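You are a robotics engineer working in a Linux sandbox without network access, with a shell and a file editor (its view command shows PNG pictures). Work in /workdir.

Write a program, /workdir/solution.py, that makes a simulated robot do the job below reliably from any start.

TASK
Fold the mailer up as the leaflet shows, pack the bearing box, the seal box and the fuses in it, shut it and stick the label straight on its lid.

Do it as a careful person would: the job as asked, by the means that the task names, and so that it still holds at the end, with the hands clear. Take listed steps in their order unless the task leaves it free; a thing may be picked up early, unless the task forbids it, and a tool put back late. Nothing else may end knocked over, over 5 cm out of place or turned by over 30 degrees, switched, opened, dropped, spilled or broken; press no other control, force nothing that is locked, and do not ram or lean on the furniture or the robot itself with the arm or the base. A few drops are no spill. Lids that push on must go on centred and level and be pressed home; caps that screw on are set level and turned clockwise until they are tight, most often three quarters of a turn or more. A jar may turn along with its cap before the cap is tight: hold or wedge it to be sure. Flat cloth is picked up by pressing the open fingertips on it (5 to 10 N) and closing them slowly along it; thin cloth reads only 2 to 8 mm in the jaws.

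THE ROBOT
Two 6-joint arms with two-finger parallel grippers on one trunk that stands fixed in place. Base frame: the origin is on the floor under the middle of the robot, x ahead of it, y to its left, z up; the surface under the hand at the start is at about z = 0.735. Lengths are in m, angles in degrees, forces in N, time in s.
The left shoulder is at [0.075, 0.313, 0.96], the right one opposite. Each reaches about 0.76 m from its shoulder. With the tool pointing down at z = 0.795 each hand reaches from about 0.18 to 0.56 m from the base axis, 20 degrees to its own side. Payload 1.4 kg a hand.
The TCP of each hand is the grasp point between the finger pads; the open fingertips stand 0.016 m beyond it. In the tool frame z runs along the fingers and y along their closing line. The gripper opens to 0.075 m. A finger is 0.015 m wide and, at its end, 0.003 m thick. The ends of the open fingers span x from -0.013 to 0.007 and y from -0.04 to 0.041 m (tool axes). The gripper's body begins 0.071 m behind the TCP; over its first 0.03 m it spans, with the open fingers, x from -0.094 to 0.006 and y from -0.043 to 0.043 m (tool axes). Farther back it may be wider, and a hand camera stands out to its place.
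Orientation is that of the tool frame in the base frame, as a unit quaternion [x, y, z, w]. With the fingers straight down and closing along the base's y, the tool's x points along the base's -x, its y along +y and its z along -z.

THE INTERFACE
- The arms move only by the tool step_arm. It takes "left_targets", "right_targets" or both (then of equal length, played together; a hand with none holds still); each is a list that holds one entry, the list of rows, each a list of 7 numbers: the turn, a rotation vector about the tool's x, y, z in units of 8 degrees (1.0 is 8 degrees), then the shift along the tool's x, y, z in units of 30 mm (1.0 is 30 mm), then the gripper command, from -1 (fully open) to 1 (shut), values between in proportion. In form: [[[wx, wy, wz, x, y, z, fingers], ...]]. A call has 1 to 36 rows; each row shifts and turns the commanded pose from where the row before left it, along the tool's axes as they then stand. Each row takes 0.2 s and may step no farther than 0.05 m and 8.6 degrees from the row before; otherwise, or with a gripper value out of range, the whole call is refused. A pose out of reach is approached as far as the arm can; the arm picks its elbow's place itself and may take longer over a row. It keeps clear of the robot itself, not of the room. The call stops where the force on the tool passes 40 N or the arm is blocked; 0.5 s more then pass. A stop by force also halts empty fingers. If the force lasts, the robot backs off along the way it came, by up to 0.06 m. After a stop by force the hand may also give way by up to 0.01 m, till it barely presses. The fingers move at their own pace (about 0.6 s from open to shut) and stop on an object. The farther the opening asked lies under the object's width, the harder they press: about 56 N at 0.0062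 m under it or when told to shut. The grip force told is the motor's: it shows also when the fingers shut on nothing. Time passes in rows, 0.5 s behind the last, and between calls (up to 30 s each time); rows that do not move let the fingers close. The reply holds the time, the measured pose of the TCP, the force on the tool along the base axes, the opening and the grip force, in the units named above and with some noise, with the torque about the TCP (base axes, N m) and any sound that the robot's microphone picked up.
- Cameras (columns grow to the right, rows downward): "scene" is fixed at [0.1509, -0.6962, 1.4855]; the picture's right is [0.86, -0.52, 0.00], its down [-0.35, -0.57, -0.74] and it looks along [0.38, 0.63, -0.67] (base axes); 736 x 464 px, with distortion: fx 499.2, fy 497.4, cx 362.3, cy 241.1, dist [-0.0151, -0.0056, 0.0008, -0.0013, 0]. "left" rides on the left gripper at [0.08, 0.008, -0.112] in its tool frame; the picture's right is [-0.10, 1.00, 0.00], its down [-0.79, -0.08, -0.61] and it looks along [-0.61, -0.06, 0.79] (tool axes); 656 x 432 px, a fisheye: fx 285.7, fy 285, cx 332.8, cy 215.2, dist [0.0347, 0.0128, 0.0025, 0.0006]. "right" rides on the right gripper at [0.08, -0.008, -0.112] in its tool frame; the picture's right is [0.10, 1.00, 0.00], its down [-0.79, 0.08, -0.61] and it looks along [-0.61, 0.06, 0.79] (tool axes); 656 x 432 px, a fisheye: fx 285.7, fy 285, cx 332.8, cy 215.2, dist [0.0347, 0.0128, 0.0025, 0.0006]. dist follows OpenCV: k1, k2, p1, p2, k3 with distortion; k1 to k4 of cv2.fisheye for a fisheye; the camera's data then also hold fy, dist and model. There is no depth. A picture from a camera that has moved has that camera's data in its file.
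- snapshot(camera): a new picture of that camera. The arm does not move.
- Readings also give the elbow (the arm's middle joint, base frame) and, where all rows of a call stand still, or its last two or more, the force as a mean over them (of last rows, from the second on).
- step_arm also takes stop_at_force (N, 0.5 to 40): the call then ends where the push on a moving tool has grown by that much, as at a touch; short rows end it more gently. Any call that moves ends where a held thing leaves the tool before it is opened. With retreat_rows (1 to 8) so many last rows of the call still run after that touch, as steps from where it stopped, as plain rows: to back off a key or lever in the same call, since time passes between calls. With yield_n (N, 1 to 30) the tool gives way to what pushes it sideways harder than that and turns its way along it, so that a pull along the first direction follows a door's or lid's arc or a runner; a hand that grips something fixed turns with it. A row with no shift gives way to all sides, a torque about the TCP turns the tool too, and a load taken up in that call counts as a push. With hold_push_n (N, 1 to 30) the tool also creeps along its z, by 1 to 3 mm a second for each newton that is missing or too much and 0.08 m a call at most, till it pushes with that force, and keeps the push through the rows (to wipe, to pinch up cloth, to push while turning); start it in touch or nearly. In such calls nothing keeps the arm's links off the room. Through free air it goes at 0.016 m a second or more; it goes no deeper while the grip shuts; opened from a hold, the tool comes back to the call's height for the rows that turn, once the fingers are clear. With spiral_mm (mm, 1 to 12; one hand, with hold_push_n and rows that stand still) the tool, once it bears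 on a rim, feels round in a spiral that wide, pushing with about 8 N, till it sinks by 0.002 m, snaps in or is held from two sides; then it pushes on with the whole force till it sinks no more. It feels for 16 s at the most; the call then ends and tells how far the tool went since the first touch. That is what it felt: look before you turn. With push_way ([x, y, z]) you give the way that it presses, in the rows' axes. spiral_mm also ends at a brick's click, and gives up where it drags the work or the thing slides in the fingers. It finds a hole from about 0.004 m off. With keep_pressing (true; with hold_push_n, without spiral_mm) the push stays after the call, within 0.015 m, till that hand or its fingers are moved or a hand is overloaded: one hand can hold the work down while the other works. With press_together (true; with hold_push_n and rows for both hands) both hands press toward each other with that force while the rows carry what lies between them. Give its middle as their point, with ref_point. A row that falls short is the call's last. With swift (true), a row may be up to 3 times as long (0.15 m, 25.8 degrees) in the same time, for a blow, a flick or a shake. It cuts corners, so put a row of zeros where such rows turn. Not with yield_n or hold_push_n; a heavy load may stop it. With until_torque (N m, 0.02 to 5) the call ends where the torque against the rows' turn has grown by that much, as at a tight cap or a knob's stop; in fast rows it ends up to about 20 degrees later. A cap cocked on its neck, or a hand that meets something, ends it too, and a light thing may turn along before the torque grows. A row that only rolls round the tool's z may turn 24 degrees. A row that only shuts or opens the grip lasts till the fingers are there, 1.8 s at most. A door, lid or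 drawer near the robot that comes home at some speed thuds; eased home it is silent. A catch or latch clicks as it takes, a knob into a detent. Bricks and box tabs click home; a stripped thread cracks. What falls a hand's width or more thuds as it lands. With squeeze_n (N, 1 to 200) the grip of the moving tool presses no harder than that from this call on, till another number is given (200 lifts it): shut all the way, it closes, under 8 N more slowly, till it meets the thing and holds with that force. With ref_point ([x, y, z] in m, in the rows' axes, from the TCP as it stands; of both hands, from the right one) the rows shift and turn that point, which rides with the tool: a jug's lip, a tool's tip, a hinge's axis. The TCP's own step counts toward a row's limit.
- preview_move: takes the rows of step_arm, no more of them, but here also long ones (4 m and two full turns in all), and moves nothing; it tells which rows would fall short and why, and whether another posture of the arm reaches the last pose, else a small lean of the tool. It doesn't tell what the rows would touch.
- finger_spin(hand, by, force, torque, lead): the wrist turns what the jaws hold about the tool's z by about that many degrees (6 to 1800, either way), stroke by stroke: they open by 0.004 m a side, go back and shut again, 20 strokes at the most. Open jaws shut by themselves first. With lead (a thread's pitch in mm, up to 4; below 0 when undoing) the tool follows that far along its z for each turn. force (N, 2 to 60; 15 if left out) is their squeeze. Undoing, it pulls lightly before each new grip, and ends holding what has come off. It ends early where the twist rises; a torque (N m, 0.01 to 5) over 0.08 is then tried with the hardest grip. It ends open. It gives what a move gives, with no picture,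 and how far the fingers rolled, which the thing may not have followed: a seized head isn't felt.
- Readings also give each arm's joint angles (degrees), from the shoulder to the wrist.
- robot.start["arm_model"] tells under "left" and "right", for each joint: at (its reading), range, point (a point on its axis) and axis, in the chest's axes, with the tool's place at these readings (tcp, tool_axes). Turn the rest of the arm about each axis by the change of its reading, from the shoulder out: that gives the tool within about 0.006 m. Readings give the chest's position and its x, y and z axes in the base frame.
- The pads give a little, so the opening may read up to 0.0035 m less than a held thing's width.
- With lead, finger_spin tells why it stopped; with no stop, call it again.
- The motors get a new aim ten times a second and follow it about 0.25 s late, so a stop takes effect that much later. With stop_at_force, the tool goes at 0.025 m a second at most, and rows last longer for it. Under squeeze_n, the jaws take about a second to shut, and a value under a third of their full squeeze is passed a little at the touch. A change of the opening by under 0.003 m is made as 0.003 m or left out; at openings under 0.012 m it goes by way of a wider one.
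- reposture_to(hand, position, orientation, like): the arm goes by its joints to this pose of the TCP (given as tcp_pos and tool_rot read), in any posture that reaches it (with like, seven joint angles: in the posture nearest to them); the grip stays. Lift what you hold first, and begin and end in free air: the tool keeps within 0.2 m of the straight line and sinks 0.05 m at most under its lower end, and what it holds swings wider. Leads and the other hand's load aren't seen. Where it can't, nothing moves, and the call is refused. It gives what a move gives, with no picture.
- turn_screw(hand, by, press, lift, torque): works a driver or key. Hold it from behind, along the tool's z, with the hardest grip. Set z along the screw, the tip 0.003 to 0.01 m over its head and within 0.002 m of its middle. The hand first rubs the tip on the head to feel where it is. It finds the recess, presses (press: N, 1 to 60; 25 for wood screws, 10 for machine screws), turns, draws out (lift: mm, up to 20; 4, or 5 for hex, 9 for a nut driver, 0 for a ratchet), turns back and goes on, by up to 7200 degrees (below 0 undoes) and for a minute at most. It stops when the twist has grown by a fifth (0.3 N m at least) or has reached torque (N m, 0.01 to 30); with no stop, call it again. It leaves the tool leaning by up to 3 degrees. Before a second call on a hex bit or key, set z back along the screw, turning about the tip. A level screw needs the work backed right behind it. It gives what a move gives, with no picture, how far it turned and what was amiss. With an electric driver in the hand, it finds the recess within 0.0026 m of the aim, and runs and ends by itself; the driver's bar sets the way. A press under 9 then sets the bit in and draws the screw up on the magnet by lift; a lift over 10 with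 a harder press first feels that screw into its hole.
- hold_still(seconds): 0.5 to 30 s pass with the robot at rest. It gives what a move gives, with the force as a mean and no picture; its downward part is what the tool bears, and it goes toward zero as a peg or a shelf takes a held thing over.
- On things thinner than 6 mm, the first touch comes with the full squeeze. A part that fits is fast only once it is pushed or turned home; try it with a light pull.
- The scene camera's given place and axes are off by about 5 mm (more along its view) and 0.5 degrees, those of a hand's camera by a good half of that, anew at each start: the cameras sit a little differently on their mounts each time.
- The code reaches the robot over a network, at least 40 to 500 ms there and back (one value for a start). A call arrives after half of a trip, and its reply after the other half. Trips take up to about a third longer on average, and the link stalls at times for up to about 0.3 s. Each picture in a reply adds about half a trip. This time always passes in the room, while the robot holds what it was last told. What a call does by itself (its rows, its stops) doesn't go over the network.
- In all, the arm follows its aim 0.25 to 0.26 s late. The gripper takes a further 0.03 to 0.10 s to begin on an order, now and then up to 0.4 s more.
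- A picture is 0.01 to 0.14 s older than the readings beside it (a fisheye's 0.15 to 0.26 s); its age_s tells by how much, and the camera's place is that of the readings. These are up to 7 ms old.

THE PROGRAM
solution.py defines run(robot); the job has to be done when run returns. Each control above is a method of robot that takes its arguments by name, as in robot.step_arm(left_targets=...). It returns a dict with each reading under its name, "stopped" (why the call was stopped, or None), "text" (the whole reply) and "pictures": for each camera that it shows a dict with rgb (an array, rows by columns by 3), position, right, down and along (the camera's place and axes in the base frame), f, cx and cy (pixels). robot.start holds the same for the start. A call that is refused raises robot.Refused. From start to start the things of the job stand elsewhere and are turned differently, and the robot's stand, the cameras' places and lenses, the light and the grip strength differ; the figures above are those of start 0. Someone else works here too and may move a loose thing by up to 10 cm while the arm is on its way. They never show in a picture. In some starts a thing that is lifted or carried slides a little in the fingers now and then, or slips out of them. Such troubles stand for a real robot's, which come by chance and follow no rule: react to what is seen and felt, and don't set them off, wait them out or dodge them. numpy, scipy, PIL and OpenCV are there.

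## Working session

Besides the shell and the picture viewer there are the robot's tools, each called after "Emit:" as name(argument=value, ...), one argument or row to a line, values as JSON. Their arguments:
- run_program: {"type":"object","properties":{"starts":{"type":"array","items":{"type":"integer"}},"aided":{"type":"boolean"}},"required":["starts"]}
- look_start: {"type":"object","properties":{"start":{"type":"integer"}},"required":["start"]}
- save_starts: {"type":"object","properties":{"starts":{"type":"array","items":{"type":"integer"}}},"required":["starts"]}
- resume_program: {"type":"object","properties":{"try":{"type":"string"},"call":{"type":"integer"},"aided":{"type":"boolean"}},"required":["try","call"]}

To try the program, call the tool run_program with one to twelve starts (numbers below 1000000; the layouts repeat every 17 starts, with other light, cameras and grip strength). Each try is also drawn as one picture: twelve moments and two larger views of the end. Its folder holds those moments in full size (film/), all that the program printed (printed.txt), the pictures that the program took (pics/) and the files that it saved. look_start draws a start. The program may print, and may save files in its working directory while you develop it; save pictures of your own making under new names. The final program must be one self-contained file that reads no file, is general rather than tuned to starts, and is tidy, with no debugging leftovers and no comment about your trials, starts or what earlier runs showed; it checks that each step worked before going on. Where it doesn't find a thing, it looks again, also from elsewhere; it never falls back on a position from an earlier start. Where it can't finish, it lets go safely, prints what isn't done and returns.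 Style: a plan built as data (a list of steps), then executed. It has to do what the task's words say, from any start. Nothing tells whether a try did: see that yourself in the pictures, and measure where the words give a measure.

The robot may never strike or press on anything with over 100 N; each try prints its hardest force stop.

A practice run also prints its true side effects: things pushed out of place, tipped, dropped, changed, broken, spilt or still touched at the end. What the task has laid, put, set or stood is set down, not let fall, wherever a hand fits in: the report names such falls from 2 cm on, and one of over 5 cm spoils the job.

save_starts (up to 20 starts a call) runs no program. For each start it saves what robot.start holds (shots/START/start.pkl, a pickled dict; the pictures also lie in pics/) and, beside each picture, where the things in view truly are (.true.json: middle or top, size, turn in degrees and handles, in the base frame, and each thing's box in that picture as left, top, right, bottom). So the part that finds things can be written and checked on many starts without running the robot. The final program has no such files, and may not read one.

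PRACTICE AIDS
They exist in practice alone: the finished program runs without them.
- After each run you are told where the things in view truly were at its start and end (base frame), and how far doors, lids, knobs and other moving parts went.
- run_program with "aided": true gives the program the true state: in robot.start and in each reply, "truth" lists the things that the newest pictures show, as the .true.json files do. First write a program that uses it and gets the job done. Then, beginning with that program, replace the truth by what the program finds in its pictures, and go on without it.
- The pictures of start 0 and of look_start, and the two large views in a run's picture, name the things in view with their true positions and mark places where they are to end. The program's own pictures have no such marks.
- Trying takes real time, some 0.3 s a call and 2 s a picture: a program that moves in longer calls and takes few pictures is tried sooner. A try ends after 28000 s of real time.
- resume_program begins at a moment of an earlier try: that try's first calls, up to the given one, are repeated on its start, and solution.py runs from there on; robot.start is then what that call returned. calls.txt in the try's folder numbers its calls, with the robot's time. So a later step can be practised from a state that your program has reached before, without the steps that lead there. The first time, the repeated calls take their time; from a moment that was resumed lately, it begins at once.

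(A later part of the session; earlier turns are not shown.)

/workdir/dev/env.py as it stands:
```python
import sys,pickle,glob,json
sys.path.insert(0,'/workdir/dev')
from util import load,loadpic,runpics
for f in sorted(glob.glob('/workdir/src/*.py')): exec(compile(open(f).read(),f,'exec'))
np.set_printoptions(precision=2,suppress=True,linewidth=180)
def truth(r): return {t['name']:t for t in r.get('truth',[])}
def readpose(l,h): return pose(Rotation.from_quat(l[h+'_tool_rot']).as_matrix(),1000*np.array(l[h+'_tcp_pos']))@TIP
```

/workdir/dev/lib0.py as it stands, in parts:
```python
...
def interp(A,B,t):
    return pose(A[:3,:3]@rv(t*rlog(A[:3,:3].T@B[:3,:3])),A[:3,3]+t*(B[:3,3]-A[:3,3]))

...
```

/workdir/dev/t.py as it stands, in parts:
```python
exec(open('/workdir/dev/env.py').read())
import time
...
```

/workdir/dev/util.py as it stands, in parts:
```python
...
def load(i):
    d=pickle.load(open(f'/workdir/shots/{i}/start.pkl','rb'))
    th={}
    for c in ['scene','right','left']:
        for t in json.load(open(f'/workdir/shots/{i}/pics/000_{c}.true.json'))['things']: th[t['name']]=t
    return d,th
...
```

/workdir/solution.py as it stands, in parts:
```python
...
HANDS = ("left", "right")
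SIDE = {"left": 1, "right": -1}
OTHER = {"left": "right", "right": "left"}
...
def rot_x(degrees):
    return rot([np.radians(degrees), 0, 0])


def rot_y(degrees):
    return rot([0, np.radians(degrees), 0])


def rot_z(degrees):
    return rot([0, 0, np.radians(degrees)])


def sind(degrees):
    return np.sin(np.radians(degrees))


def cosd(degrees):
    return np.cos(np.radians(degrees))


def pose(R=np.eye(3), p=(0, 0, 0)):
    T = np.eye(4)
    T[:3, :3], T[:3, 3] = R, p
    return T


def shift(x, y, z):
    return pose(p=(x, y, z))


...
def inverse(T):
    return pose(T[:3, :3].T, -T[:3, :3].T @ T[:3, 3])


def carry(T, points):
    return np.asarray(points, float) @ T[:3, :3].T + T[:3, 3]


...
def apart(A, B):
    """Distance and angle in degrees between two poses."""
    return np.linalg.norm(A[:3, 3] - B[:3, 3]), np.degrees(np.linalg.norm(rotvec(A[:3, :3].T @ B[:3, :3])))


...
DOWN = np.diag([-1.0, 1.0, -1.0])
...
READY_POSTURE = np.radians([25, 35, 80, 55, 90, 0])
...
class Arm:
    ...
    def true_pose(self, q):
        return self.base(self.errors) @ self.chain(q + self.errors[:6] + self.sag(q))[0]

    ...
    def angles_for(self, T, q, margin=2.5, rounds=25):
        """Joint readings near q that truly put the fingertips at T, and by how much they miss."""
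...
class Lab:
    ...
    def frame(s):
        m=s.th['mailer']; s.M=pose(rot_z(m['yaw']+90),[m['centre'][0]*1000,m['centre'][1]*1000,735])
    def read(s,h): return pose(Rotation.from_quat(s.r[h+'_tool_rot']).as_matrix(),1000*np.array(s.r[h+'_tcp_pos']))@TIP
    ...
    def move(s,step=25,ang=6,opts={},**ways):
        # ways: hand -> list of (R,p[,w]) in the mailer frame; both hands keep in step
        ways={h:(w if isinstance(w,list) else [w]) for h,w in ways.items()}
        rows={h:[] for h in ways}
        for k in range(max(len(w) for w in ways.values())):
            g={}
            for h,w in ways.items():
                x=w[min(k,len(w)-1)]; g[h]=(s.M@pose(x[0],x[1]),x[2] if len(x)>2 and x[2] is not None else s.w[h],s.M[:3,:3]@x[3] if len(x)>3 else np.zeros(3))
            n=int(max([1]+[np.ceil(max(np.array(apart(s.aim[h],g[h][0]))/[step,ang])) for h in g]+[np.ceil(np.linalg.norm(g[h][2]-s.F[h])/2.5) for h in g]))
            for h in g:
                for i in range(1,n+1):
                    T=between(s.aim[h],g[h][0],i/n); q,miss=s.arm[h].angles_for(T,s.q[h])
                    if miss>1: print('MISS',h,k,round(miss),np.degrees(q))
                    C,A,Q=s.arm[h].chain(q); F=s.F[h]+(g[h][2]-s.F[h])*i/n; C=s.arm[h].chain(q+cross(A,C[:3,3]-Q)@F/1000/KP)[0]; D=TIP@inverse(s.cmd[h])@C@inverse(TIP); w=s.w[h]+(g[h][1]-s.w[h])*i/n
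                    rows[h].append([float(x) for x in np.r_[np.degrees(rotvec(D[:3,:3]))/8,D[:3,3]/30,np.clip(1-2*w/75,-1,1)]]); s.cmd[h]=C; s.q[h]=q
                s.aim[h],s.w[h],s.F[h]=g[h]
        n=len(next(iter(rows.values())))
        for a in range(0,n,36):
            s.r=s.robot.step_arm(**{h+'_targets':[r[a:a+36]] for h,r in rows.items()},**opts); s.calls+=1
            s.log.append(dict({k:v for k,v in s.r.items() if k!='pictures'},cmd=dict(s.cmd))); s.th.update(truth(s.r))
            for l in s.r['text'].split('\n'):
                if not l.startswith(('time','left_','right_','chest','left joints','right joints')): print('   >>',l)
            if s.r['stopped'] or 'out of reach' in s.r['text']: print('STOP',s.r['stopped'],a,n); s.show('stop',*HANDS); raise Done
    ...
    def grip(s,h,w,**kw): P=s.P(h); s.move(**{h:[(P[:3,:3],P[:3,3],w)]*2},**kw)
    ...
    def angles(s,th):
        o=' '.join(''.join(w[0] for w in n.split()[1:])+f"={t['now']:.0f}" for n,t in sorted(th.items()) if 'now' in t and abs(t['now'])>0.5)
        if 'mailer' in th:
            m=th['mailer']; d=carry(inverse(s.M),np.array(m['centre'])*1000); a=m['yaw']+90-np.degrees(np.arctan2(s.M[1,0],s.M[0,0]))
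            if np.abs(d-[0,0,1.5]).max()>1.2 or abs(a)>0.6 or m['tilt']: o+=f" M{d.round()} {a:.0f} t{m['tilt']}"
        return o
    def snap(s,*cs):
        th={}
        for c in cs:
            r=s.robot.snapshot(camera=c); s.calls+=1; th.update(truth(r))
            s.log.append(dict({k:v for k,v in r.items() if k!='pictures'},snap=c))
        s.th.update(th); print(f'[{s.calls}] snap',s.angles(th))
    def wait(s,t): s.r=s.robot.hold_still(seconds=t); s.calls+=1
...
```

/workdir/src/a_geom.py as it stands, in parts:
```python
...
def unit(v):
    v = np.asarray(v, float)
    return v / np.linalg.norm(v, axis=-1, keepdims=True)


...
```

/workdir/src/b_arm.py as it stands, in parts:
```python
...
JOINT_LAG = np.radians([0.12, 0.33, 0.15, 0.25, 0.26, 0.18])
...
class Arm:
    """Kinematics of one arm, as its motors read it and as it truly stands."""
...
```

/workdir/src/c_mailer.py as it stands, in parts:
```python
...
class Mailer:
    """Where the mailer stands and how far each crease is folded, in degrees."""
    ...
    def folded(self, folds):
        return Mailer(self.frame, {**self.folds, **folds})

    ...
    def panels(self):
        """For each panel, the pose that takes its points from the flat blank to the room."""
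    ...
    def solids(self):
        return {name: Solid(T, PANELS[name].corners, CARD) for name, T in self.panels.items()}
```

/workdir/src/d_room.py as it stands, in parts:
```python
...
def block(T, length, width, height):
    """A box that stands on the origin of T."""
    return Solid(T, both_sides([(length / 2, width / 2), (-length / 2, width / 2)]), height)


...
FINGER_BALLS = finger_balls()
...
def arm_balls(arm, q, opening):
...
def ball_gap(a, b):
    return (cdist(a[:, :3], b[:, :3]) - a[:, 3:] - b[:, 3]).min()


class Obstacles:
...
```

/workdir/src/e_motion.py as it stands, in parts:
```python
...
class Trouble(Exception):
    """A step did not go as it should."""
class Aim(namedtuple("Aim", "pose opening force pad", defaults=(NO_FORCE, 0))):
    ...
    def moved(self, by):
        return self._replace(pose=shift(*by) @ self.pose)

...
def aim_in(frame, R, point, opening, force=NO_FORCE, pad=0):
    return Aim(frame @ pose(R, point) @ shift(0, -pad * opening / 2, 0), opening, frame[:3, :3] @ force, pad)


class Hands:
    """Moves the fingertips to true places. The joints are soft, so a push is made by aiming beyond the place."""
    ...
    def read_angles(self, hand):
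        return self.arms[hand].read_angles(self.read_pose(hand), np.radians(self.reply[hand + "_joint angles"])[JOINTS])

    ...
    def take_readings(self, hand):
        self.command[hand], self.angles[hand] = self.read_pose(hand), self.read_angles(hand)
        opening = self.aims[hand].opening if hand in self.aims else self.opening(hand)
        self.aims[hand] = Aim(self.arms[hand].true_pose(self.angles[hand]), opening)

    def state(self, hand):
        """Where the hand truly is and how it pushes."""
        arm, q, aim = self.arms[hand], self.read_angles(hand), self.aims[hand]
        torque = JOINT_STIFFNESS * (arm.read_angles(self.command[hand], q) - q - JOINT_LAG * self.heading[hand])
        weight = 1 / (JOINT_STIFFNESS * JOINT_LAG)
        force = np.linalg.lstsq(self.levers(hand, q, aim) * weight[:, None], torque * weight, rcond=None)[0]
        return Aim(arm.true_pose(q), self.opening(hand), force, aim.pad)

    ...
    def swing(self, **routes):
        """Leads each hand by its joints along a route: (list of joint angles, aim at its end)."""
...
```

```bash
cd /workdir; cat >> src/d_room.py <<'E'

def find_route(arm, begin, end, opening, obstacles, other_arm):
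    """Postures that lead from begin to end, clear of the obstacles and the other arm; None if there are none."""
    def survey(q):
        balls = arm_balls(arm, q, opening)
        return balls[0, :3], np.append(obstacles.gaps(balls), ball_gap(balls, other_arm) - 15)

    ends = [survey(begin), survey(end)]

    def clear(a, b):
        count = 2 + int(np.degrees(np.abs(b - a)) @ [8, 8, 7, 5, 4, 2] / 20)
        for t in sorted(np.arange(1, count + 1) / count, key=lambda t: t * 7.3 % 1):
            tip, gaps = survey(a + t * (b - a))
            needed = np.min([np.minimum(g - 2 + 0.2 * np.linalg.norm(tip - p), 22) for p, g in ends], axis=0)
            if (gaps < needed).any():
                return False
        return True

    def near(q, by):
        return arm.angles_for(shift(*by) @ arm.true_pose(q), q, rounds=6)[0]

    if clear(begin, end):
        return [end]
    chance = np.random.default_rng(0)
    exits, entries = [begin], [end]
    for turn in range(120):
        for origin, own, others in ((begin, exits, entries), (end, entries, exits)):
            by = [0, 0, 50 + 50 * turn] if turn < 3 else chance.normal([-30, 70 * SIDE[arm.name], 110], [70, 90, 60])
            via = near(origin if turn < 10 else origin + chance.random() * (others[0] - origin), by)
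            if clear(origin, via):
                own.append(via)
                for other in others:
                    if clear(via, other):
                        middle = [via] if other is others[0] else [via, other]
                        return (middle if own is exits else middle[::-1]) + [end]
    return None

E
cat > src/f_bench.py <<'E'

# ---------------------------------------------------------------- the bench

TABLE = 735.0
ROBOT_SOLIDS = {"table": block(shift(600, 0, TABLE - 50), 1200, 3000, 50),
                "platform": block(shift(0, 0, 845), 290, 820, 55),
                "column": block(shift(-40, 0, 890), 200, 260, 900)}


def tool(hand, yaw=0, out=0, back=0):
    """Fingers down and turned inward by yaw; the hand then leans out to its own side and back to the robot."""
    return rot_y(-back) @ rot_x(-SIDE[hand] * out) @ rot_z(-SIDE[hand] * yaw) @ DOWN


class Bench:
    """The hands and what is known of the things before them."""

    def __init__(self, robot):
        self.robot = robot
        self.hands = Hands(robot)
        self.solids = dict(ROBOT_SOLIDS)
        self.mailer = None

    def obstacles(self):
        return Obstacles({**self.solids, **(self.mailer.solids() if self.mailer else {})})

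    def balls(self, hand):
        return arm_balls(self.hands.arms[hand], self.hands.angles[hand], self.hands.aims[hand].opening)

    def posture(self, hand, T):
        return self.hands.arms[hand].angles_for(T, READY_POSTURE * [-SIDE[hand], 1, 1, 1, 1, 1])

    def go(self, hand, aim):
        """Takes a hand through free air to this aim."""
        hands = self.hands
        end, miss = self.posture(hand, aim.pose)
        opening = max(aim.opening, hands.aims[hand].opening)
        route = miss < 8 and find_route(hands.arms[hand], hands.angles[hand], end, opening,
                                        self.obstacles(), self.balls(OTHER[hand]))
        if not route:
            raise Trouble(f"the {hand} hand finds no way to its aim")
        hands.swing(**{hand: (route, aim)})

    def aim(self, R, point, opening, force=NO_FORCE, pad=0):
        return aim_in(self.mailer.frame, R, point, opening, force, pad)

E
cat > dev/lab2.py <<'E'

import pickle, time
np.set_printoptions(precision=1,suppress=True,linewidth=200)
def truth(r): return {t['name']:t for t in r.get('truth',[])}
def E_(*v): v=np.array(v,float); return np.r_[np.radians(v[:9]),v[9:12],np.radians(v[12:15]),v[15:]]
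CAL={0:dict(right=E_(-0.16,0.15,-0.03,-2.71,-1.73,2.36,-0.18,0.1,0.13,-0.25,0,0.88,-0.26,-0.84,0,-9.28,-5.64,0.0),left=E_(-0.67,0.18,-0.09,2.66,-0.89,0.82,-0.24,0.42,0.24,2,-1.79,-3.28,0.32,-0.73,0.01,9.74,0.68,-1.9))}
OFFLINE=False
def short(n): return ''.join(w[0] for w in n.split())
class Spy:
    """robot wrapper that logs"""
    def __init__(s,robot): s.robot=robot; s.start=robot.start; s.Refused=robot.Refused; s.log=[]; s.calls=0; s.th=truth(robot.start); s.last=dict(s.th); s.note={}
    def __getattr__(s,name):
        def call(**kw):
            r=getattr(s.robot,name)(**kw); s.calls+=1
            s.log.append(dict({k:v for k,v in r.items() if k!='pictures'},**({'snap':kw['camera']} if name=='snapshot' else {}),**s.note))
            s.last=truth(r); s.th.update(s.last)
            if name!='snapshot':
                for l in r['text'].split('\n'):
                    if not l.startswith(('time','left_','right_','chest','left joints','right joints','left force','right force')): print('   >>',l[:200])
            return r
        return call
class Lab(Bench):
    def __init__(s,robot,folds={}):
        super().__init__(Spy(robot))
        for h in HANDS: s.hands.arms[h].errors=CAL[0][h]; s.hands.take_readings(h)
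        s.solids['feeder']=block(pose(rot_z(11),[451,-409,TABLE])@shift(-12,0,0),145,120,77)
        s.solids['items']=block(pose(rot_z(53),[562,324,TABLE]),80,240,38)
        s.solids['leaflet']=block(pose(rot_z(-5)@rot_y(25),[730,-120,TABLE])@shift(50,0,0),100,460,350)
        s.mailer=Mailer(np.eye(4),folds); s.sync()
    def true_mailer(s):
        th=s.robot.th; m=th['mailer']
        return Mailer(pose(rot_z(m['yaw']+90),[m['centre'][0]*1000,m['centre'][1]*1000,TABLE]),{**s.mailer.folds,**{n[7:]:t['now'] for n,t in th.items() if 'now' in t}})
    def sync(s,**k): s.mailer=s.true_mailer()
    def expect(s,folds):
        s.mailer=s.mailer.folded(folds)
        for n,a in folds.items(): s.robot.th['mailer '+n]={'now':a}
    def angles(s,th):
        o=' '.join(short(n[7:])+f"={t['now']:.0f}" for n,t in sorted(th.items()) if 'now' in t and abs(t['now'])>0.5)
        if 'mailer' in th:
            m=th['mailer']; M=s.mailer.frame; d=carry(inverse(M),np.array(m['centre'])*1000); a=m['yaw']+90-np.degrees(np.arctan2(M[1,0],M[0,0]))
            if np.abs(d-[0,0,1.5]).max()>1.2 or abs(a)>0.6 or m['tilt']: o+=f" M{d.round().astype(int)} {a:.0f} t{m['tilt']}"
        return o
    def show(s,tag,*hs):
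        if OFFLINE: return s.report(tag)
        o=f'[{s.robot.calls}] {tag} '; M=inverse(s.mailer.frame)
        for h in hs:
            n=s.hands.state(h); o+=f"{h[0]}{carry(M,n.point).round().astype(int)} d{(M[:3,:3]@(n.point-s.hands.aims[h].point)).round().astype(int)} F{M[:3,:3]@n.force} "+(f"w{n.opening:.1f} " if abs(n.opening-s.hands.aims[h].opening)>1 else '')
        print(' '.join((o+s.angles(s.robot.last)).split()).replace('[ ','['))
    def snap(s,*cs,sync=True):
        if OFFLINE: return
        th={}
        for c in cs or ('scene','left','right'): th.update(truth(s.robot.snapshot(camera=c)))
        print(f'[{s.robot.calls}] snap',s.angles(th))
        if sync: s.sync()
def run(robot):
    b=Lab(robot,globals().get('FOLDS',{}))
    try: exp(b)
    except Trouble as e: print('TROUBLE',e); b.show('stop',*HANDS); b.snap()
    pickle.dump(b.robot.log,open('log.pkl','wb'))
E
cat > dev/dry.py <<'E'
# dry run of an experiment: reach and clearances.  usage: dry.py eN [x y psi]
exec(open('/workdir/dev/env.py').read()); exec(open('/workdir/dev/lab2.py').read()); OFFLINE=True
exec(open(f'/workdir/dev/{sys.argv[1]}.py').read())
class Fake:
    Refused=Exception
    def __init__(s):
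        s.start,th=load(0)
        P=[float(x) for x in sys.argv[2:5]] or globals().get('AT')
        if P: th['mailer'].update(centre=[P[0]/1000,P[1]/1000,.736],yaw=P[2]-90)
        s.start['truth']=[th['mailer']]
b=Lab(Fake(),globals().get('FOLDS',{})); H=b.hands; worst={}; rows=[0]
def play(tracks,**o):
    n=max(map(len,tracks.values())); rows[0]+=n+4
    for i in range(n):
        for h,t in tracks.items(): H.angles[h],H.aims[h]=t[min(i,len(t)-1)]
        O=b.obstacles(); B={h:b.balls(h) for h in HANDS}
        def note(k,g): worst[k]=min(worst.get(k,1e9),g)
        note('arms',ball_gap(B['left'],B['right'])-15)
        for h in HANDS:
            a=H.arms[h]; q=H.angles[h]; far=B[h][np.linalg.norm(B[h][:,:3]-B[h][0,:3],axis=1).clip(None,np.linalg.norm(B[h][:,:3]-B[h][len(FINGER_BALLS),:3],axis=1))>25]
            for k,g in zip(O.names,O.gaps(far)): note(h[0]+':'+(short(k) if k in PANELS else k),g)
            lo=a.limits[:,0].copy(); lo[2]=np.radians(18); m=np.degrees(np.minimum(q-lo,a.limits[:,1]-q)); note(f'{h[0]}:J{m.argmin()+1}',m.min())
H.play=play; H.state=lambda h:H.aims[h]; H.wait=lambda t:None; H.opening=lambda h:H.aims[h].opening
def report(tag): print(tag,' '.join(f'{k}={g:.0f}' for k,g in worst.items() if g<10)); worst.clear()
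b.report=report
try: exp(b)
except Trouble as e:
    import traceback; print('TROUBLE',e,[f.lineno for f in traceback.extract_tb(e.__traceback__)]); report('end')
print('time',rows[0]/5)
E
cat > mk.sh <<'E'
cd /workdir; cat src/*.py dev/lab2.py dev/$1.py > solution.py
E
cat > dev/e5.py <<'E'
def hold(b,h,u,v,N=22,**lean):
    R=tool(h,**lean); b.go(h,b.aim(R,[u,v,25],0))
    b.hands.move(pace=5,**{h:[b.aim(R,[u,v,2],0),b.aim(R,[u,v,3],0,[0,0,-N])]})
def unhold(b,h,up=40):
    a=b.hands.aims[h]._replace(force=NO_FORCE); b.hands.move(**{h:[a,a.moved([0,0,up])]})
def exp(b):
    H=b.hands; h='left'; o='right'; s=1; L=49.5; hv=82.1; U=186
    R=tool(h,out=8,back=10)
    b.go(h,b.aim(R,[U,s*(hv+L+10),20],40,pad=s))
    hold(b,o,170,-s*50,out=25,back=10); b.show('held',o)
    H.move(pace=3,**{h:[b.aim(R,[U,s*(hv+L+5),-0.5],40,pad=s),b.aim(R,[U,s*(hv+L-8),-0.5],40,pad=s),b.aim(R,[U,s*(hv+L),0],40,[0,-6*s,-1],pad=s)]}); b.show('in',h)
    def at(a):
        rad=np.interp(a,[30,70],[6,0]); tan=np.interp(a,[0,25,50,90],[0,2,4,5]); r=np.interp(a,[60,90],[L,L-20])
        return b.aim(tool(h,out=np.interp(a,[40,90],[8,0]),back=10),[U,s*(hv+r*cosd(a)+1.5*sind(a)),r*sind(a)],40,[0,-s*(rad*cosd(a)+tan*sind(a)),-rad*sind(a)+tan*cosd(a)],pad=s)
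    for a in (30,60,90):
        H.move(pace=3,**{h:[at(x) for x in range(a-25,a+1,5)]}); b.show(a,h)
    H.move(pace=3,**{h:[b.aim(tool(h,back=10),[U,s*(hv+1.5),L-20],w,[0,-s*5,0],pad=s) for w in (34,28,22,16,10,4,0,0)]}); b.show('gripped',h)
    unhold(b,o); hold(b,o,-10,-s*40,N=25,yaw=80,out=30,back=10); b.snap(); b.show('held',o,h)
    W='left lid wing'; G=inverse(b.mailer.folded({W:90}).panels[W])@H.aims[h].pose; F=H.aims[h].force; M=b.mailer.frame[:3,:3]
    for th,ab in ((10,5),(25,12),(40,20),(55,27),(70,33),(85,39),(100,45),(115,50),(130,55),(142,60),(150,62),(150,62)):
        b.mailer=b.mailer.folded({W:90,'back wall':th,'lid':ab-th})
        H.move(pace=4,**{h:Aim(b.mailer.panels[W]@G,0,F)}); n=H.state(h); b.show(f'{th} {ab-th} e{apart(n.pose,H.aims[h].pose)[1]:.0f}',h)
        f=M.T@n.force; f[1]=-4*s; F=M@f
        if np.linalg.norm(f)>25: break
    b.snap(sync=False)
    H.wait(5); b.show('waited',h)
    for k,(th,ab) in enumerate(((130,58),(110,52),(90,45))):
        b.mailer=b.mailer.folded({W:90,'back wall':th,'lid':ab-th})
        H.move(pace=4,**{h:Aim(b.mailer.panels[W]@G,0,F*(2-k)/3)}); b.show(f'{th} {ab-th}',h)
    H.grip(h,40); H.move(**{h:H.aims[h].moved(-50*H.aims[h].pose[:3,2])}); b.snap()
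E
python3 dev/dry.py e5
```

```text
TROUBLE the left hand finds no way to its aim [26, 9, 41]
end 
time 0.0
```

```bash
cd /workdir; cat > dev/t.py <<'E'
exec(open('/workdir/dev/env.py').read())
d,_=load(0); a=Arm(d,'left'); q0=READY_POSTURE*[-1,1,1,1,1,1]
for z in (0,150):
  for yaw in (0,90):
    for y in (200,50,-100):
      print('z',z,'yaw',yaw,'y',y,[ (back,out,max([0]+[x for x in range(200,850,10) if a.angles_for(pose(tool('left',yaw,out,back),[x,y,735+z]),q0)[1]<1])) for back,out in ((-15,0),(0,0),(15,0),(30,0),(45,0),(0,30),(0,50),(20,30))])
E
python3 dev/t.py; sed -i 's/out=8,back=10/out=8,back=25/; s/\[8,0\]),back=10/[8,0]),back=25/; s/tool(h,back=10)/tool(h,back=25)/; s/out=25,back=10/out=25,back=20/' dev/e5.py; python3 dev/dry.py e5
```

```text
z 0 yaw 0 y 200 [(-15, 0, 470), (0, 0, 540), (15, 0, 600), (30, 0, 670), (45, 0, 730), (0, 30, 550), (0, 50, 540), (20, 30, 630)]
z 0 yaw 0 y 50 [(-15, 0, 420), (0, 0, 480), (15, 0, 550), (30, 0, 620), (45, 0, 680), (0, 30, 530), (0, 50, 550), (20, 30, 610)]
z 0 yaw 0 y -100 [(-15, 0, 300), (0, 0, 360), (15, 0, 430), (30, 0, 500), (45, 0, 570), (0, 30, 470), (0, 50, 520), (20, 30, 550)]
z 0 yaw 90 y 200 [(-15, 0, 500), (0, 0, 570), (15, 0, 640), (30, 0, 700), (45, 0, 750), (0, 30, 590), (0, 50, 590), (20, 30, 680)]
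z 0 yaw 90 y 50 [(-15, 0, 430), (0, 0, 500), (15, 0, 570), (30, 0, 630), (45, 0, 690), (0, 30, 570), (0, 50, 590), (20, 30, 650)]
z 0 yaw 90 y -100 [(-15, 0, 290), (0, 0, 350), (15, 0, 420), (30, 0, 490), (45, 0, 550), (0, 30, 490), (0, 50, 550), (20, 30, 580)]
z 150 yaw 0 y 200 [(-15, 0, 390), (0, 0, 490), (15, 0, 570), (30, 0, 640), (45, 0, 710), (0, 30, 520), (0, 50, 520), (20, 30, 600)]
z 150 yaw 0 y 50 [(-15, 0, 340), (0, 0, 440), (15, 0, 510), (30, 0, 590), (45, 0, 660), (0, 30, 510), (0, 50, 540), (20, 30, 590)]
z 150 yaw 0 y -100 [(-15, 0, 220), (0, 0, 300), (15, 0, 380), (30, 0, 460), (45, 0, 540), (0, 30, 450), (0, 50, 510), (20, 30, 530)]
z 150 yaw 90 y 200 [(-15, 0, 410), (0, 0, 530), (15, 0, 610), (30, 0, 680), (45, 0, 740), (0, 30, 560), (0, 50, 560), (20, 30, 650)]
z 150 yaw 90 y 50 [(-15, 0, 340), (0, 0, 450), (15, 0, 530), (30, 0, 600), (45, 0, 670), (0, 30, 540), (0, 50, 570), (20, 30, 630)]
z 150 yaw 90 y -100 [(-15, 0, 0), (0, 0, 270), (15, 0, 360), (30, 0, 440), (45, 0, 520), (0, 30, 460), (0, 50, 530), (20, 30, 550)]
held 
in 
30 
60 
90 
gripped 
held 
10 -5 e0 l:llw=-2
25 -13 e0 l:llw=-2
40 -20 e0 l:llw=-2
55 -28 e0 l:llw=-2
70 -37 e0 l:llw=-2
85 -46 e0 l:llw=-2
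100 -55 e0 l:llw=-2
115 -65 e0 l:llw=-2
130 -75 e0 l:llw=-2
142 -82 e0 l:platform=3 l:llw=-2 l:J4=9
TROUBLE the left hand cannot reach its aim [26, 22, 105]
end 
time 56.6
```

```bash
cd /workdir; python3 - <<'E'
s=open('dev/e5.py').read()
s=s.replace("    for th,ab in ((10,5)","    def P(): T=b.mailer.panels[W]@G@shift(0,0,-9); return pose(M@tool(h,back=25+ab*0.4),T[:3,3])@shift(0,0,9)\n    for th,ab in ((10,5)").replace("Aim(b.mailer.panels[W]@G,","Aim(P(),")
open('dev/e5.py','w').write(s)
E
python3 dev/dry.py e5 | tail -9; sh mk.sh e5
```

```text
130 -75 e0 l:llw=-2
142 -82 e0 l:llw=-2
150 -88 e0 l:llw=-2 r:bw=9 r:l=8 r:rlw=9
150 -88 e0 l:llw=-2 r:bw=9 r:l=8 r:rlw=9
waited 
130 -72 l:llw=-2
110 -58 l:llw=-2
90 -45 l:llw=-1
time 69.0
```

Emit:
run_program(
  starts=[0],
  aided=true,
)

```text
start 0: the program ran to its end; ended at 75 s after 38 calls; force stops 0; side effects: pk mailer is still touched; picture: runs/012_start0/film.png
truly, at the start (base frame, m): mailer middle [0.364, -0.08, 0.736], turned -92.0 degrees; bearing box middle [0.63, 0.273, 0.753], turned 65.0 degrees; mailer inside top [0.368, -0.08, 0.738], turned -92.0 degrees; seal box middle [0.562, 0.324, 0.758], turned 54.0 degrees; fuses middle [0.493, 0.375, 0.755], turned 64.0 degrees; label middle [0.409, -0.417, 0.81], turned -79.0 degrees; mailer front wall middle [0.279, -0.077, 0.736], turned to 0.0 degrees (shut 90.0, open 0.0); mailer right front ear middle [0.276, -0.192, 0.736], turned to -0.0 degrees (shut 90.0, open 0.0); mailer right outer wall middle [0.36, -0.202, 0.736], turned to -0.0 degrees (shut 90.0, open 0.0); mailer right wall top middle [0.358, -0.235, 0.736], turned to 0.0 degrees (shut 90.0, open 0.0); mailer back wall middle [0.449, -0.083, 0.736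], turned to -0.0 degrees (shut 90.0, open 0.0); mailer right inner wall middle [0.357, -0.267, 0.736], turned to 0.0 degrees (shut 90.0, open 0.0); mailer right back ear middle [0.444, -0.198, 0.736], turned to 0.0 degrees (shut 90.0, open 0.0); mailer left front ear middle [0.283, 0.038, 0.736], turned to -0.0 degrees (shut 90.0, open 0.0); mailer left outer wall middle [0.368, 0.042, 0.736], turned to -0.0 degrees (shut 90.0, open 0.0); mailer left wall top middle [0.369, 0.075, 0.736], turned to 0.0 degrees (shut 90.0, open 0.0)
truly, at the end (base frame, m): mailer middle [0.364, -0.08, 0.736], turned -92.0 degrees; bearing box middle [0.63, 0.273, 0.753], turned 65.0 degrees; mailer inside top [0.368, -0.08, 0.738], turned -92.0 degrees; seal box middle [0.562, 0.324, 0.758], turned 54.0 degrees; fuses middle [0.493, 0.375, 0.755], turned 64.0 degrees; label middle [0.409, -0.417, 0.81], turned -79.0 degrees; mailer right outer wall middle [0.36, -0.202, 0.737], turned to 0.0 degrees (shut 90.0, open 0.0); mailer front wall middle [0.279, -0.077, 0.737], turned to 0.0 degrees (shut 90.0, open 0.0); mailer right front ear middle [0.276, -0.192, 0.737], turned to 0.0 degrees (shut 90.0, open 0.0); mailer right wall top middle [0.359, -0.235, 0.737], turned to -0.0 degrees (shut 90.0, open 0.0); mailer back wall middle [0.45, -0.083, 0.736], turned to 0.0 degrees (shut 90.0, open 0.0); mailer right back ear middle [0.444, -0.197, 0.737], turned to 0.1 degrees (shut 90.0, open 0.0); mailer right inner wall middle [0.358, -0.266, 0.737], turned to -0.0 degrees (shut 90.0, open 0.0); mailer left outer wall middle [0.368, 0.043, 0.736], turned to 0.0 degrees (shut 90.0, open 0.0); mailer left front ear middle [0.284, 0.038, 0.737], turned to 0.0 degrees (shut 90.0, open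 0.0); mailer left back ear middle [0.452, 0.032, 0.737], turned to 0.0 degrees (shut 90.0, open 0.0)
truly, parts that move: mailer front wall turns from 90 (shut) to 0 (open) degrees: 0 at the start, 0 to 0 on the way, 0 at the end; mailer right front ear turns from 90 (shut) to 0 (open) degrees: -0 at the start, -0 to -0 on the way, 0 at the end; mailer right outer wall turns from 90 (shut) to 0 (open) degrees: -0 at the start, -0 to -0 on the way, 0 at the end; mailer right wall top turns from 90 (shut) to 0 (open) degrees: 0 at the start, 0 to 0 on the way, -0 at the end; mailer back wall turns from 90 (shut) to 0 (open) degrees: -0 at the start, -0 to -0 on the way, 0 at the end; mailer right inner wall turns from 90 (shut) to 0 (open) degrees: 0 at the start, 0 to 0 on the way, -0 at the end; mailer right back ear turns from 90 (shut) to 0 (open) degrees: 0 at the start, 0 to 0.1 on the way, 0.1 at the end; mailer left front ear turns from 90 (shut) to 0 (open) degrees: -0 at the start, -0 to -0 on the way, 0 at the end
[3] held r[166 -53 2] d[-4 -3 -1] F[0.4 0.6 -22.5]
[4] in l[188 127 4] d[2 -4 4] F[0.3 -5.9 -2.4]
[5] 30 l[183 82 31] d[-3 -44 6] F[0.2 -0.7 -0.7]
[6] 60 l[189 73 57] d[3 -36 14] F[1.1 -0.7 -2.2]
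[7] 90 l[186 44 37] d[0 -40 7] F[-0. -0. -0.]
[8] gripped l[185 43 37] d[-1 -40 7] F[0.6 -0.3 -1.3]
[14] snap 
[14] held r[-19 -45 0] d[-9 -5 -3] F[0.1 0. -24.1] l[185 44 37] d[-1 -40 7] F[0.5 -0.2 -1.1]
[15] 10 -5 e7 l[180 44 53] d[-2 -39 8] F[0.2 -0.1 -0.2]
[16] 25 -13 e6 l[173 53 72] d[0 -31 5] F[-0. 0.1 0. ]
[17] 40 -20 e6 l[157 53 95] d[0 -31 6] F[0. 0.1 0.1]
[18] 55 -28 e6 l[139 53 112] d[0 -30 7] F[-0.2 0.1 0.4]
[19] 70 -37 e6 l[118 52 125] d[-1 -31 9] F[-0.3 0.3 0.6]
[20] 85 -46 e6 l[99 54 132] d[2 -30 9] F[-0.4 -0. 0.4]
[21] 100 -55 e6 l[75 55 134] d[0 -29 8] F[-0. -0.1 0.1]
[22] 115 -65 e6 l[54 54 131] d[0 -29 9] F[-0.1 0.1 0.2]
[23] 130 -75 e6 l[37 54 126] d[2 -29 10] F[-0.5 0.2 0.6]
[24] 142 -82 e6 l[20 53 120] d[0 -31 12] F[1. -0.5 -1.1]
[25] 150 -88 e6 l[16 54 113] d[2 -29 11] F[1.8 -0.8 -2.2]
[26] 150 -88 e6 l[16 58 110] d[3 -26 8] F[0.7 -0.3 -1.2]
[29] snap 
[30] waited l[15 57 110] d[2 -27 8] F[1.2 -0.4 -1.7]
[31] 130 -72 l[32 67 118] d[1 -17 1] F[-1.6 0.6 1.8]
[32] 110 -58 l[56 77 125] d[-1 -7 0] F[-0.5 0.1 0.7]
[33] 90 -45 l[84 84 125] d[-1 0 -1] F[-0.5 0.2 0.7]
[38] snap
```

```bash
cd /workdir; cat > dev/e6.py <<'E'
def exp(b):
    H=b.hands; rng=np.random.default_rng(1); data=[]; JOINT_LAG[:]=0
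    def rec(kind):
        for h in HANDS:
            q=H.read_angles(h); data.append(dict(h=h,kind=kind,q=q,cmd=H.arms[h].read_angles(H.command[h],q),head=H.heading[h].copy(),f=H.reply[h+'_ft_force'],t=H.reply[h+'_ft_torque']))
    for k in range(6):
        for h in HANDS:
            b.go(h,Aim(pose(tool(h,rng.choice([0,80]),rng.uniform(0,25),rng.uniform(0,25)),[rng.uniform(350,480),SIDE[h]*rng.uniform(130,200),TABLE+70]),20))
        rec('go')
        for j in range(7):
            size=rng.choice([2,6,15])
            H.move(pace=rng.choice([3,8]),**{h:H.aims[h].moved(size*unit(rng.normal(size=3))) for h in HANDS}); rec('move')
        H.wait(2); rec('wait')
    pickle.dump(data,open('data.pkl','wb'))
E
sh mk.sh e6
```

```text
(no output)
```

Emit:
run_program(
  starts=[0,5],
  aided=true,
)

```text
start 0: the program ran to its end; ended at 99 s after 60 calls; force stops 0; side effects: none; picture: runs/013_start0/film.png
truly, at the start (base frame, m): mailer middle [0.364, -0.08, 0.736], turned -92.0 degrees; bearing box middle [0.63, 0.273, 0.753], turned 65.0 degrees; mailer inside top [0.368, -0.08, 0.738], turned -92.0 degrees; seal box middle [0.562, 0.324, 0.758], turned 54.0 degrees; fuses middle [0.493, 0.375, 0.755], turned 64.0 degrees; label middle [0.409, -0.417, 0.81], turned -79.0 degrees; mailer front wall middle [0.279, -0.077, 0.736], turned to 0.0 degrees (shut 90.0, open 0.0); mailer right front ear middle [0.276, -0.192, 0.736], turned to -0.0 degrees (shut 90.0, open 0.0); mailer right outer wall middle [0.36, -0.202, 0.736], turned to -0.0 degrees (shut 90.0, open 0.0); mailer right wall top middle [0.358, -0.235, 0.736], turned to 0.0 degrees (shut 90.0, open 0.0); mailer back wall middle [0.449, -0.083, 0.736], turned to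 -0.0 degrees (shut 90.0, open 0.0); mailer right inner wall middle [0.357, -0.267, 0.736], turned to 0.0 degrees (shut 90.0, open 0.0); mailer right back ear middle [0.444, -0.198, 0.736], turned to 0.0 degrees (shut 90.0, open 0.0); mailer left front ear middle [0.283, 0.038, 0.736], turned to -0.0 degrees (shut 90.0, open 0.0); mailer left outer wall middle [0.368, 0.042, 0.736], turned to -0.0 degrees (shut 90.0, open 0.0); mailer left wall top middle [0.369, 0.075, 0.736], turned to 0.0 degrees (shut 90.0, open 0.0)
truly, at the end (base frame, m): mailer middle [0.364, -0.08, 0.736], turned -92.0 degrees; bearing box middle [0.63, 0.273, 0.753], turned 65.0 degrees; mailer inside top [0.368, -0.08, 0.738], turned -92.0 degrees; fuses middle [0.493, 0.375, 0.755], turned 64.0 degrees; label middle [0.409, -0.417, 0.81], turned -79.0 degrees; mailer right outer wall middle [0.36, -0.202, 0.736], turned to -0.0 degrees (shut 90.0, open 0.0); mailer right back ear middle [0.444, -0.198, 0.736], turned to 0.0 degrees (shut 90.0, open 0.0); mailer left inner wall middle [0.37, 0.107, 0.736], turned to 0.0 degrees (shut 90.0, open 0.0); mailer back wall middle [0.449, -0.083, 0.736], turned to -0.0 degrees (shut 90.0, open 0.0); mailer right wall top middle [0.358, -0.235, 0.736], turned to 0.0 degrees (shut 90.0, open 0.0); mailer left wall top middle [0.369, 0.075, 0.736], turned to 0.0 degrees (shut 90.0, open 0.0); mailer right inner wall middle [0.357, -0.267, 0.736], turned to 0.0 degrees (shut 90.0, open 0.0); mailer right front ear middle [0.276, -0.192, 0.736], turned to -0.0 degrees (shut 90.0, open 0.0); mailer front wall middle [0.279, -0.077, 0.736], turned to 0.0 degrees (shut 90.0, open 0.0); mailer right lid wing middle [0.531, -0.189, 0.736], turned to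 0.0 degrees (shut 90.0, open 0.0); mailer left outer wall middle [0.368, 0.042, 0.736], turned to -0.0 degrees (shut 90.0, open 0.0)
truly, parts that move: mailer front wall turns from 90 (shut) to 0 (open) degrees: 0 at the start, 0 to 0 on the way, 0 at the end; mailer right front ear turns from 90 (shut) to 0 (open) degrees: -0 at the start, -0 to -0 on the way, -0 at the end; mailer right outer wall turns from 90 (shut) to 0 (open) degrees: -0 at the start, -0 to -0 on the way, -0 at the end; mailer right wall top turns from 90 (shut) to 0 (open) degrees: 0 at the start, 0 to 0 on the way, 0 at the end; mailer back wall turns from 90 (shut) to 0 (open) degrees: -0 at the start, -0 to -0 on the way, -0 at the end; mailer right inner wall turns from 90 (shut) to 0 (open) degrees: 0 at the start, 0 to 0 on the way, 0 at the end; mailer right back ear turns from 90 (shut) to 0 (open) degrees: 0 at the start, 0 to 0 on the way, 0 at the end; mailer left front ear turns from 90 (shut) to 0 (open) degrees: -0 at the start, -0 to -0 on the way, -0 at the end

start 5: the program ran to its end; ended at 108 s after 60 calls; force stops 0; side effects: none; picture: runs/013_start5/film.png
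truly, at the start (base frame, m): mailer middle [0.444, -0.109, 0.736], turned -116.0 degrees; bearing box middle [0.471, 0.217, 0.753], turned -2.0 degrees; mailer inside top [0.448, -0.111, 0.738], turned -116.0 degrees; seal box middle [0.491, 0.3, 0.758], turned -13.0 degrees; fuses middle [0.512, 0.383, 0.755], turned -3.0 degrees; label middle [0.482, -0.345, 0.81], turned -122.0 degrees; mailer right inner wall middle [0.362, -0.277, 0.736], turned to 0.0 degrees (shut 90.0, open 0.0); mailer right wall top middle [0.376, -0.248, 0.736], turned to 0.0 degrees (shut 90.0, open 0.0); label feeder middle [0.518, -0.368, 0.772], turned -122.0 degrees; mailer right outer wall middle [0.39, -0.219, 0.736], turned to -0.0 degrees (shut 90.0, open 0.0); spares board middle [0.491, 0.3, 0.739], turned -6.0 degrees; mailer right front ear middle [0.318, -0.175, 0.736], turned to -0.0 degrees (shut 90.0, open 0.0); mailer right back ear middle [0.469, -0.249, 0.736], turned to 0.0 degrees (shut 90.0, open 0.0); mailer right lid wing middle [0.552, -0.276, 0.736], turned to 0.0 degrees (shut 90.0, open 0.0)
truly, at the end (base frame, m): mailer middle [0.444, -0.109, 0.736], turned -116.0 degrees; bearing box middle [0.471, 0.217, 0.753], turned -2.0 degrees; mailer inside top [0.448, -0.111, 0.738], turned -116.0 degrees; seal box middle [0.491, 0.3, 0.758], turned -13.0 degrees; fuses middle [0.512, 0.383, 0.755], turned -3.0 degrees; label middle [0.482, -0.345, 0.81], turned -122.0 degrees; mailer right outer wall middle [0.39, -0.219, 0.736], turned to -0.0 degrees (shut 90.0, open 0.0); mailer front wall middle [0.367, -0.072, 0.736], turned to 0.0 degrees (shut 90.0, open 0.0); mailer right front ear middle [0.318, -0.175, 0.736], turned to -0.0 degrees (shut 90.0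, open 0.0); mailer right wall top middle [0.376, -0.248, 0.736], turned to 0.0 degrees (shut 90.0, open 0.0); mailer right back ear middle [0.469, -0.249, 0.736], turned to 0.0 degrees (shut 90.0, open 0.0); mailer back wall middle [0.521, -0.146, 0.736], turned to -0.0 degrees (shut 90.0, open 0.0); mailer right inner wall middle [0.362, -0.277, 0.736], turned to 0.0 degrees (shut 90.0, open 0.0); spares board middle [0.491, 0.3, 0.739], turned -6.0 degrees; mailer left front ear middle [0.418, 0.031, 0.736], turned to -0.0 degrees (shut 90.0, open 0.0); mailer left outer wall middle [0.498, 0.001, 0.736], turned to -0.0 degrees (shut 90.0, open 0.0)
truly, parts that move: mailer right inner wall turns from 90 (shut) to 0 (open) degrees: 0 at the start, 0 to 0 on the way, 0 at the end; mailer right wall top turns from 90 (shut) to 0 (open) degrees: 0 at the start, 0 to 0 on the way, 0 at the end; mailer right outer wall turns from 90 (shut) to 0 (open) degrees: -0 at the start, -0 to -0 on the way, -0 at the end; mailer right front ear turns from 90 (shut) to 0 (open) degrees: -0 at the start, -0 to -0 on the way, -0 at the end; mailer right back ear turns from 90 (shut) to 0 (open) degrees: 0 at the start, 0 to 0 on the way, 0 at the end; mailer right lid wing turns from 90 (shut) to 0 (open) degrees: 0 at the start, 0 to 0 on the way, 0 at the end; mailer left inner wall turns from 90 (shut) to 0 (open) degrees: 0 at the start, 0 to 0 on the way, 0 at the end; mailer left wall top turns from 90 (shut) to 0 (open) degrees: 0 at the start, 0 to 0 on the way, 0 at the end
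```

```bash
cd /workdir; cat > dev/t.py <<'E'
exec(open('/workdir/dev/env.py').read())
for s in (0,5):
  D=pickle.load(open(f'runs/013_start{s}/data.pkl','rb'))
  for h in HANDS:
    d=[x for x in D if x['h']==h]; e=np.degrees([x['cmd']-x['q'] for x in d]); c=np.degrees([x['cmd'] for x in d]); q=np.degrees([x['q'] for x in d]); dc=np.diff(c,axis=0,prepend=c[:1])
    print(s,h)
    for nm,sel in (('+',dc>1),('-',dc<-1)): print(' ',nm,np.array([e[sel[:,j],j].mean() for j in range(6)]),np.array([e[sel[:,j],j].std() for j in range(6)]))
    if s==0 and h=='left':
        for i in range(8,26): print(d[i]['kind'],dc[i].round(1),e[i])
E
python3 dev/t.py
```

```text
0 left
  + [0.05 0.38 0.28 0.04 0.4  0.12] [0.08 0.13 0.33 0.28 0.03 0.09]
  - [-0.16 -0.48 -0.12 -0.53 -0.22 -0.28] [0.13 0.1  0.2  0.39 0.   0.15]
wait [ 0. -0.  0. -0. -0.  0.] [ 0.04  0.15 -0.03  0.    0.22  0.21]
go [ 1.6 -7.3  6.3  8.  15.9  0.7] [-0.   -0.47 -0.15  0.35  0.37  0.08]
move [ 0.1 -3.3  3.4 -0.1  0.   0.1] [ 0.1  -0.6  -0.04  0.14  0.42  0.31]
move [ 0.2  2.8 -1.6 -1.2  0.   0.2] [ 0.09  0.34 -0.32 -0.17  0.45  0.28]
move [ 1.5 -2.4  2.5 -0.3  0.   1.5] [-0.08 -0.46 -0.13 -0.02  0.36  0.14]
move [-2.   0.4 -1.6  1.5 -0.  -2. ] [-0.09 -0.02 -0.18  0.43  0.38 -0.03]
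move [ 0.   0.4  0.8 -1.2  0.   0. ] [-0.11  0.21  0.2   0.04  0.33 -0.06]
move [-0.3  0.1 -0.2  0.2 -0.  -0.3] [ 0.04  0.15 -0.04  0.1   0.41  0.09]
move [ 0.  -0.3  0.7 -0.4 -0.   0. ] [-0.11 -0.09  0.21 -0.14  0.34 -0.04]
wait [-0.  0. -0. -0. -0. -0.] [-0.04 -0.12  0.29 -0.2   0.34  0.03]
go [ -3.8  -9.8  17.  -19.5  -7.9  -3.7] [-0.12 -0.34  0.1  -0.44 -0.22 -0.34]
move [-0.1 -0.2  0.6 -0.4 -0.  -0.1] [-0.28 -0.45  0.41 -0.6  -0.25 -0.38]
move [ 0.3  2.6 -0.3 -2.4  0.1  0.3] [-0.07  0.62 -0.19 -0.55 -0.04 -0.03]
move [-0.6 -0.7  1.2 -0.3 -0.1 -0.6] [-0.06 -0.08  0.46 -0.71 -0.11 -0.22]
move [-0.6  2.6 -0.4 -2.  -0.1 -0.6] [-0.08  0.28 -0.14 -0.36 -0.21 -0.25]
move [ 0.6  2.8 -4.1  1.1  0.1  0.6] [ 0.32  0.22 -0.13 -0.08 -0.07  0.1 ]
move [-2.1  0.3  0.6 -0.3 -0.5 -2.1] [-0.01  0.19  0.41 -0.34 -0.06 -0.28]
move [-0.4  3.  -4.1  1.2 -0.1 -0.5] [-0.11  0.42 -0.29  0.01 -0.16 -0.35]
0 right
  + [0.24 0.37 0.13 0.4  0.25 0.3 ] [0.08 0.2  0.19 0.23 0.18 0.09]
  - [-0.07 -0.37 -0.32 -0.4  -0.24 -0.27] [0.1  0.19 0.27 0.27 0.   0.14]
5 left
  + [0.16 0.35 0.26 0.11 0.63 0.23] [0.08 0.18 0.2  0.15 0.15 0.16]
  - [-0.15 -0.43 -0.28 -0.46 -0.25 -0.12] [0.13 0.15 0.17 0.18 0.21 0.13]
5 right
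  + [0.22 0.33 0.21 0.38 0.23 0.33] [0.14 0.11 0.19 0.27 0.24 0.18]
  - [-0.15 -0.36 -0.21 -0.48 -0.06 -0.26] [0.09 0.12 0.25 0.17 0.   0.2 ]
```

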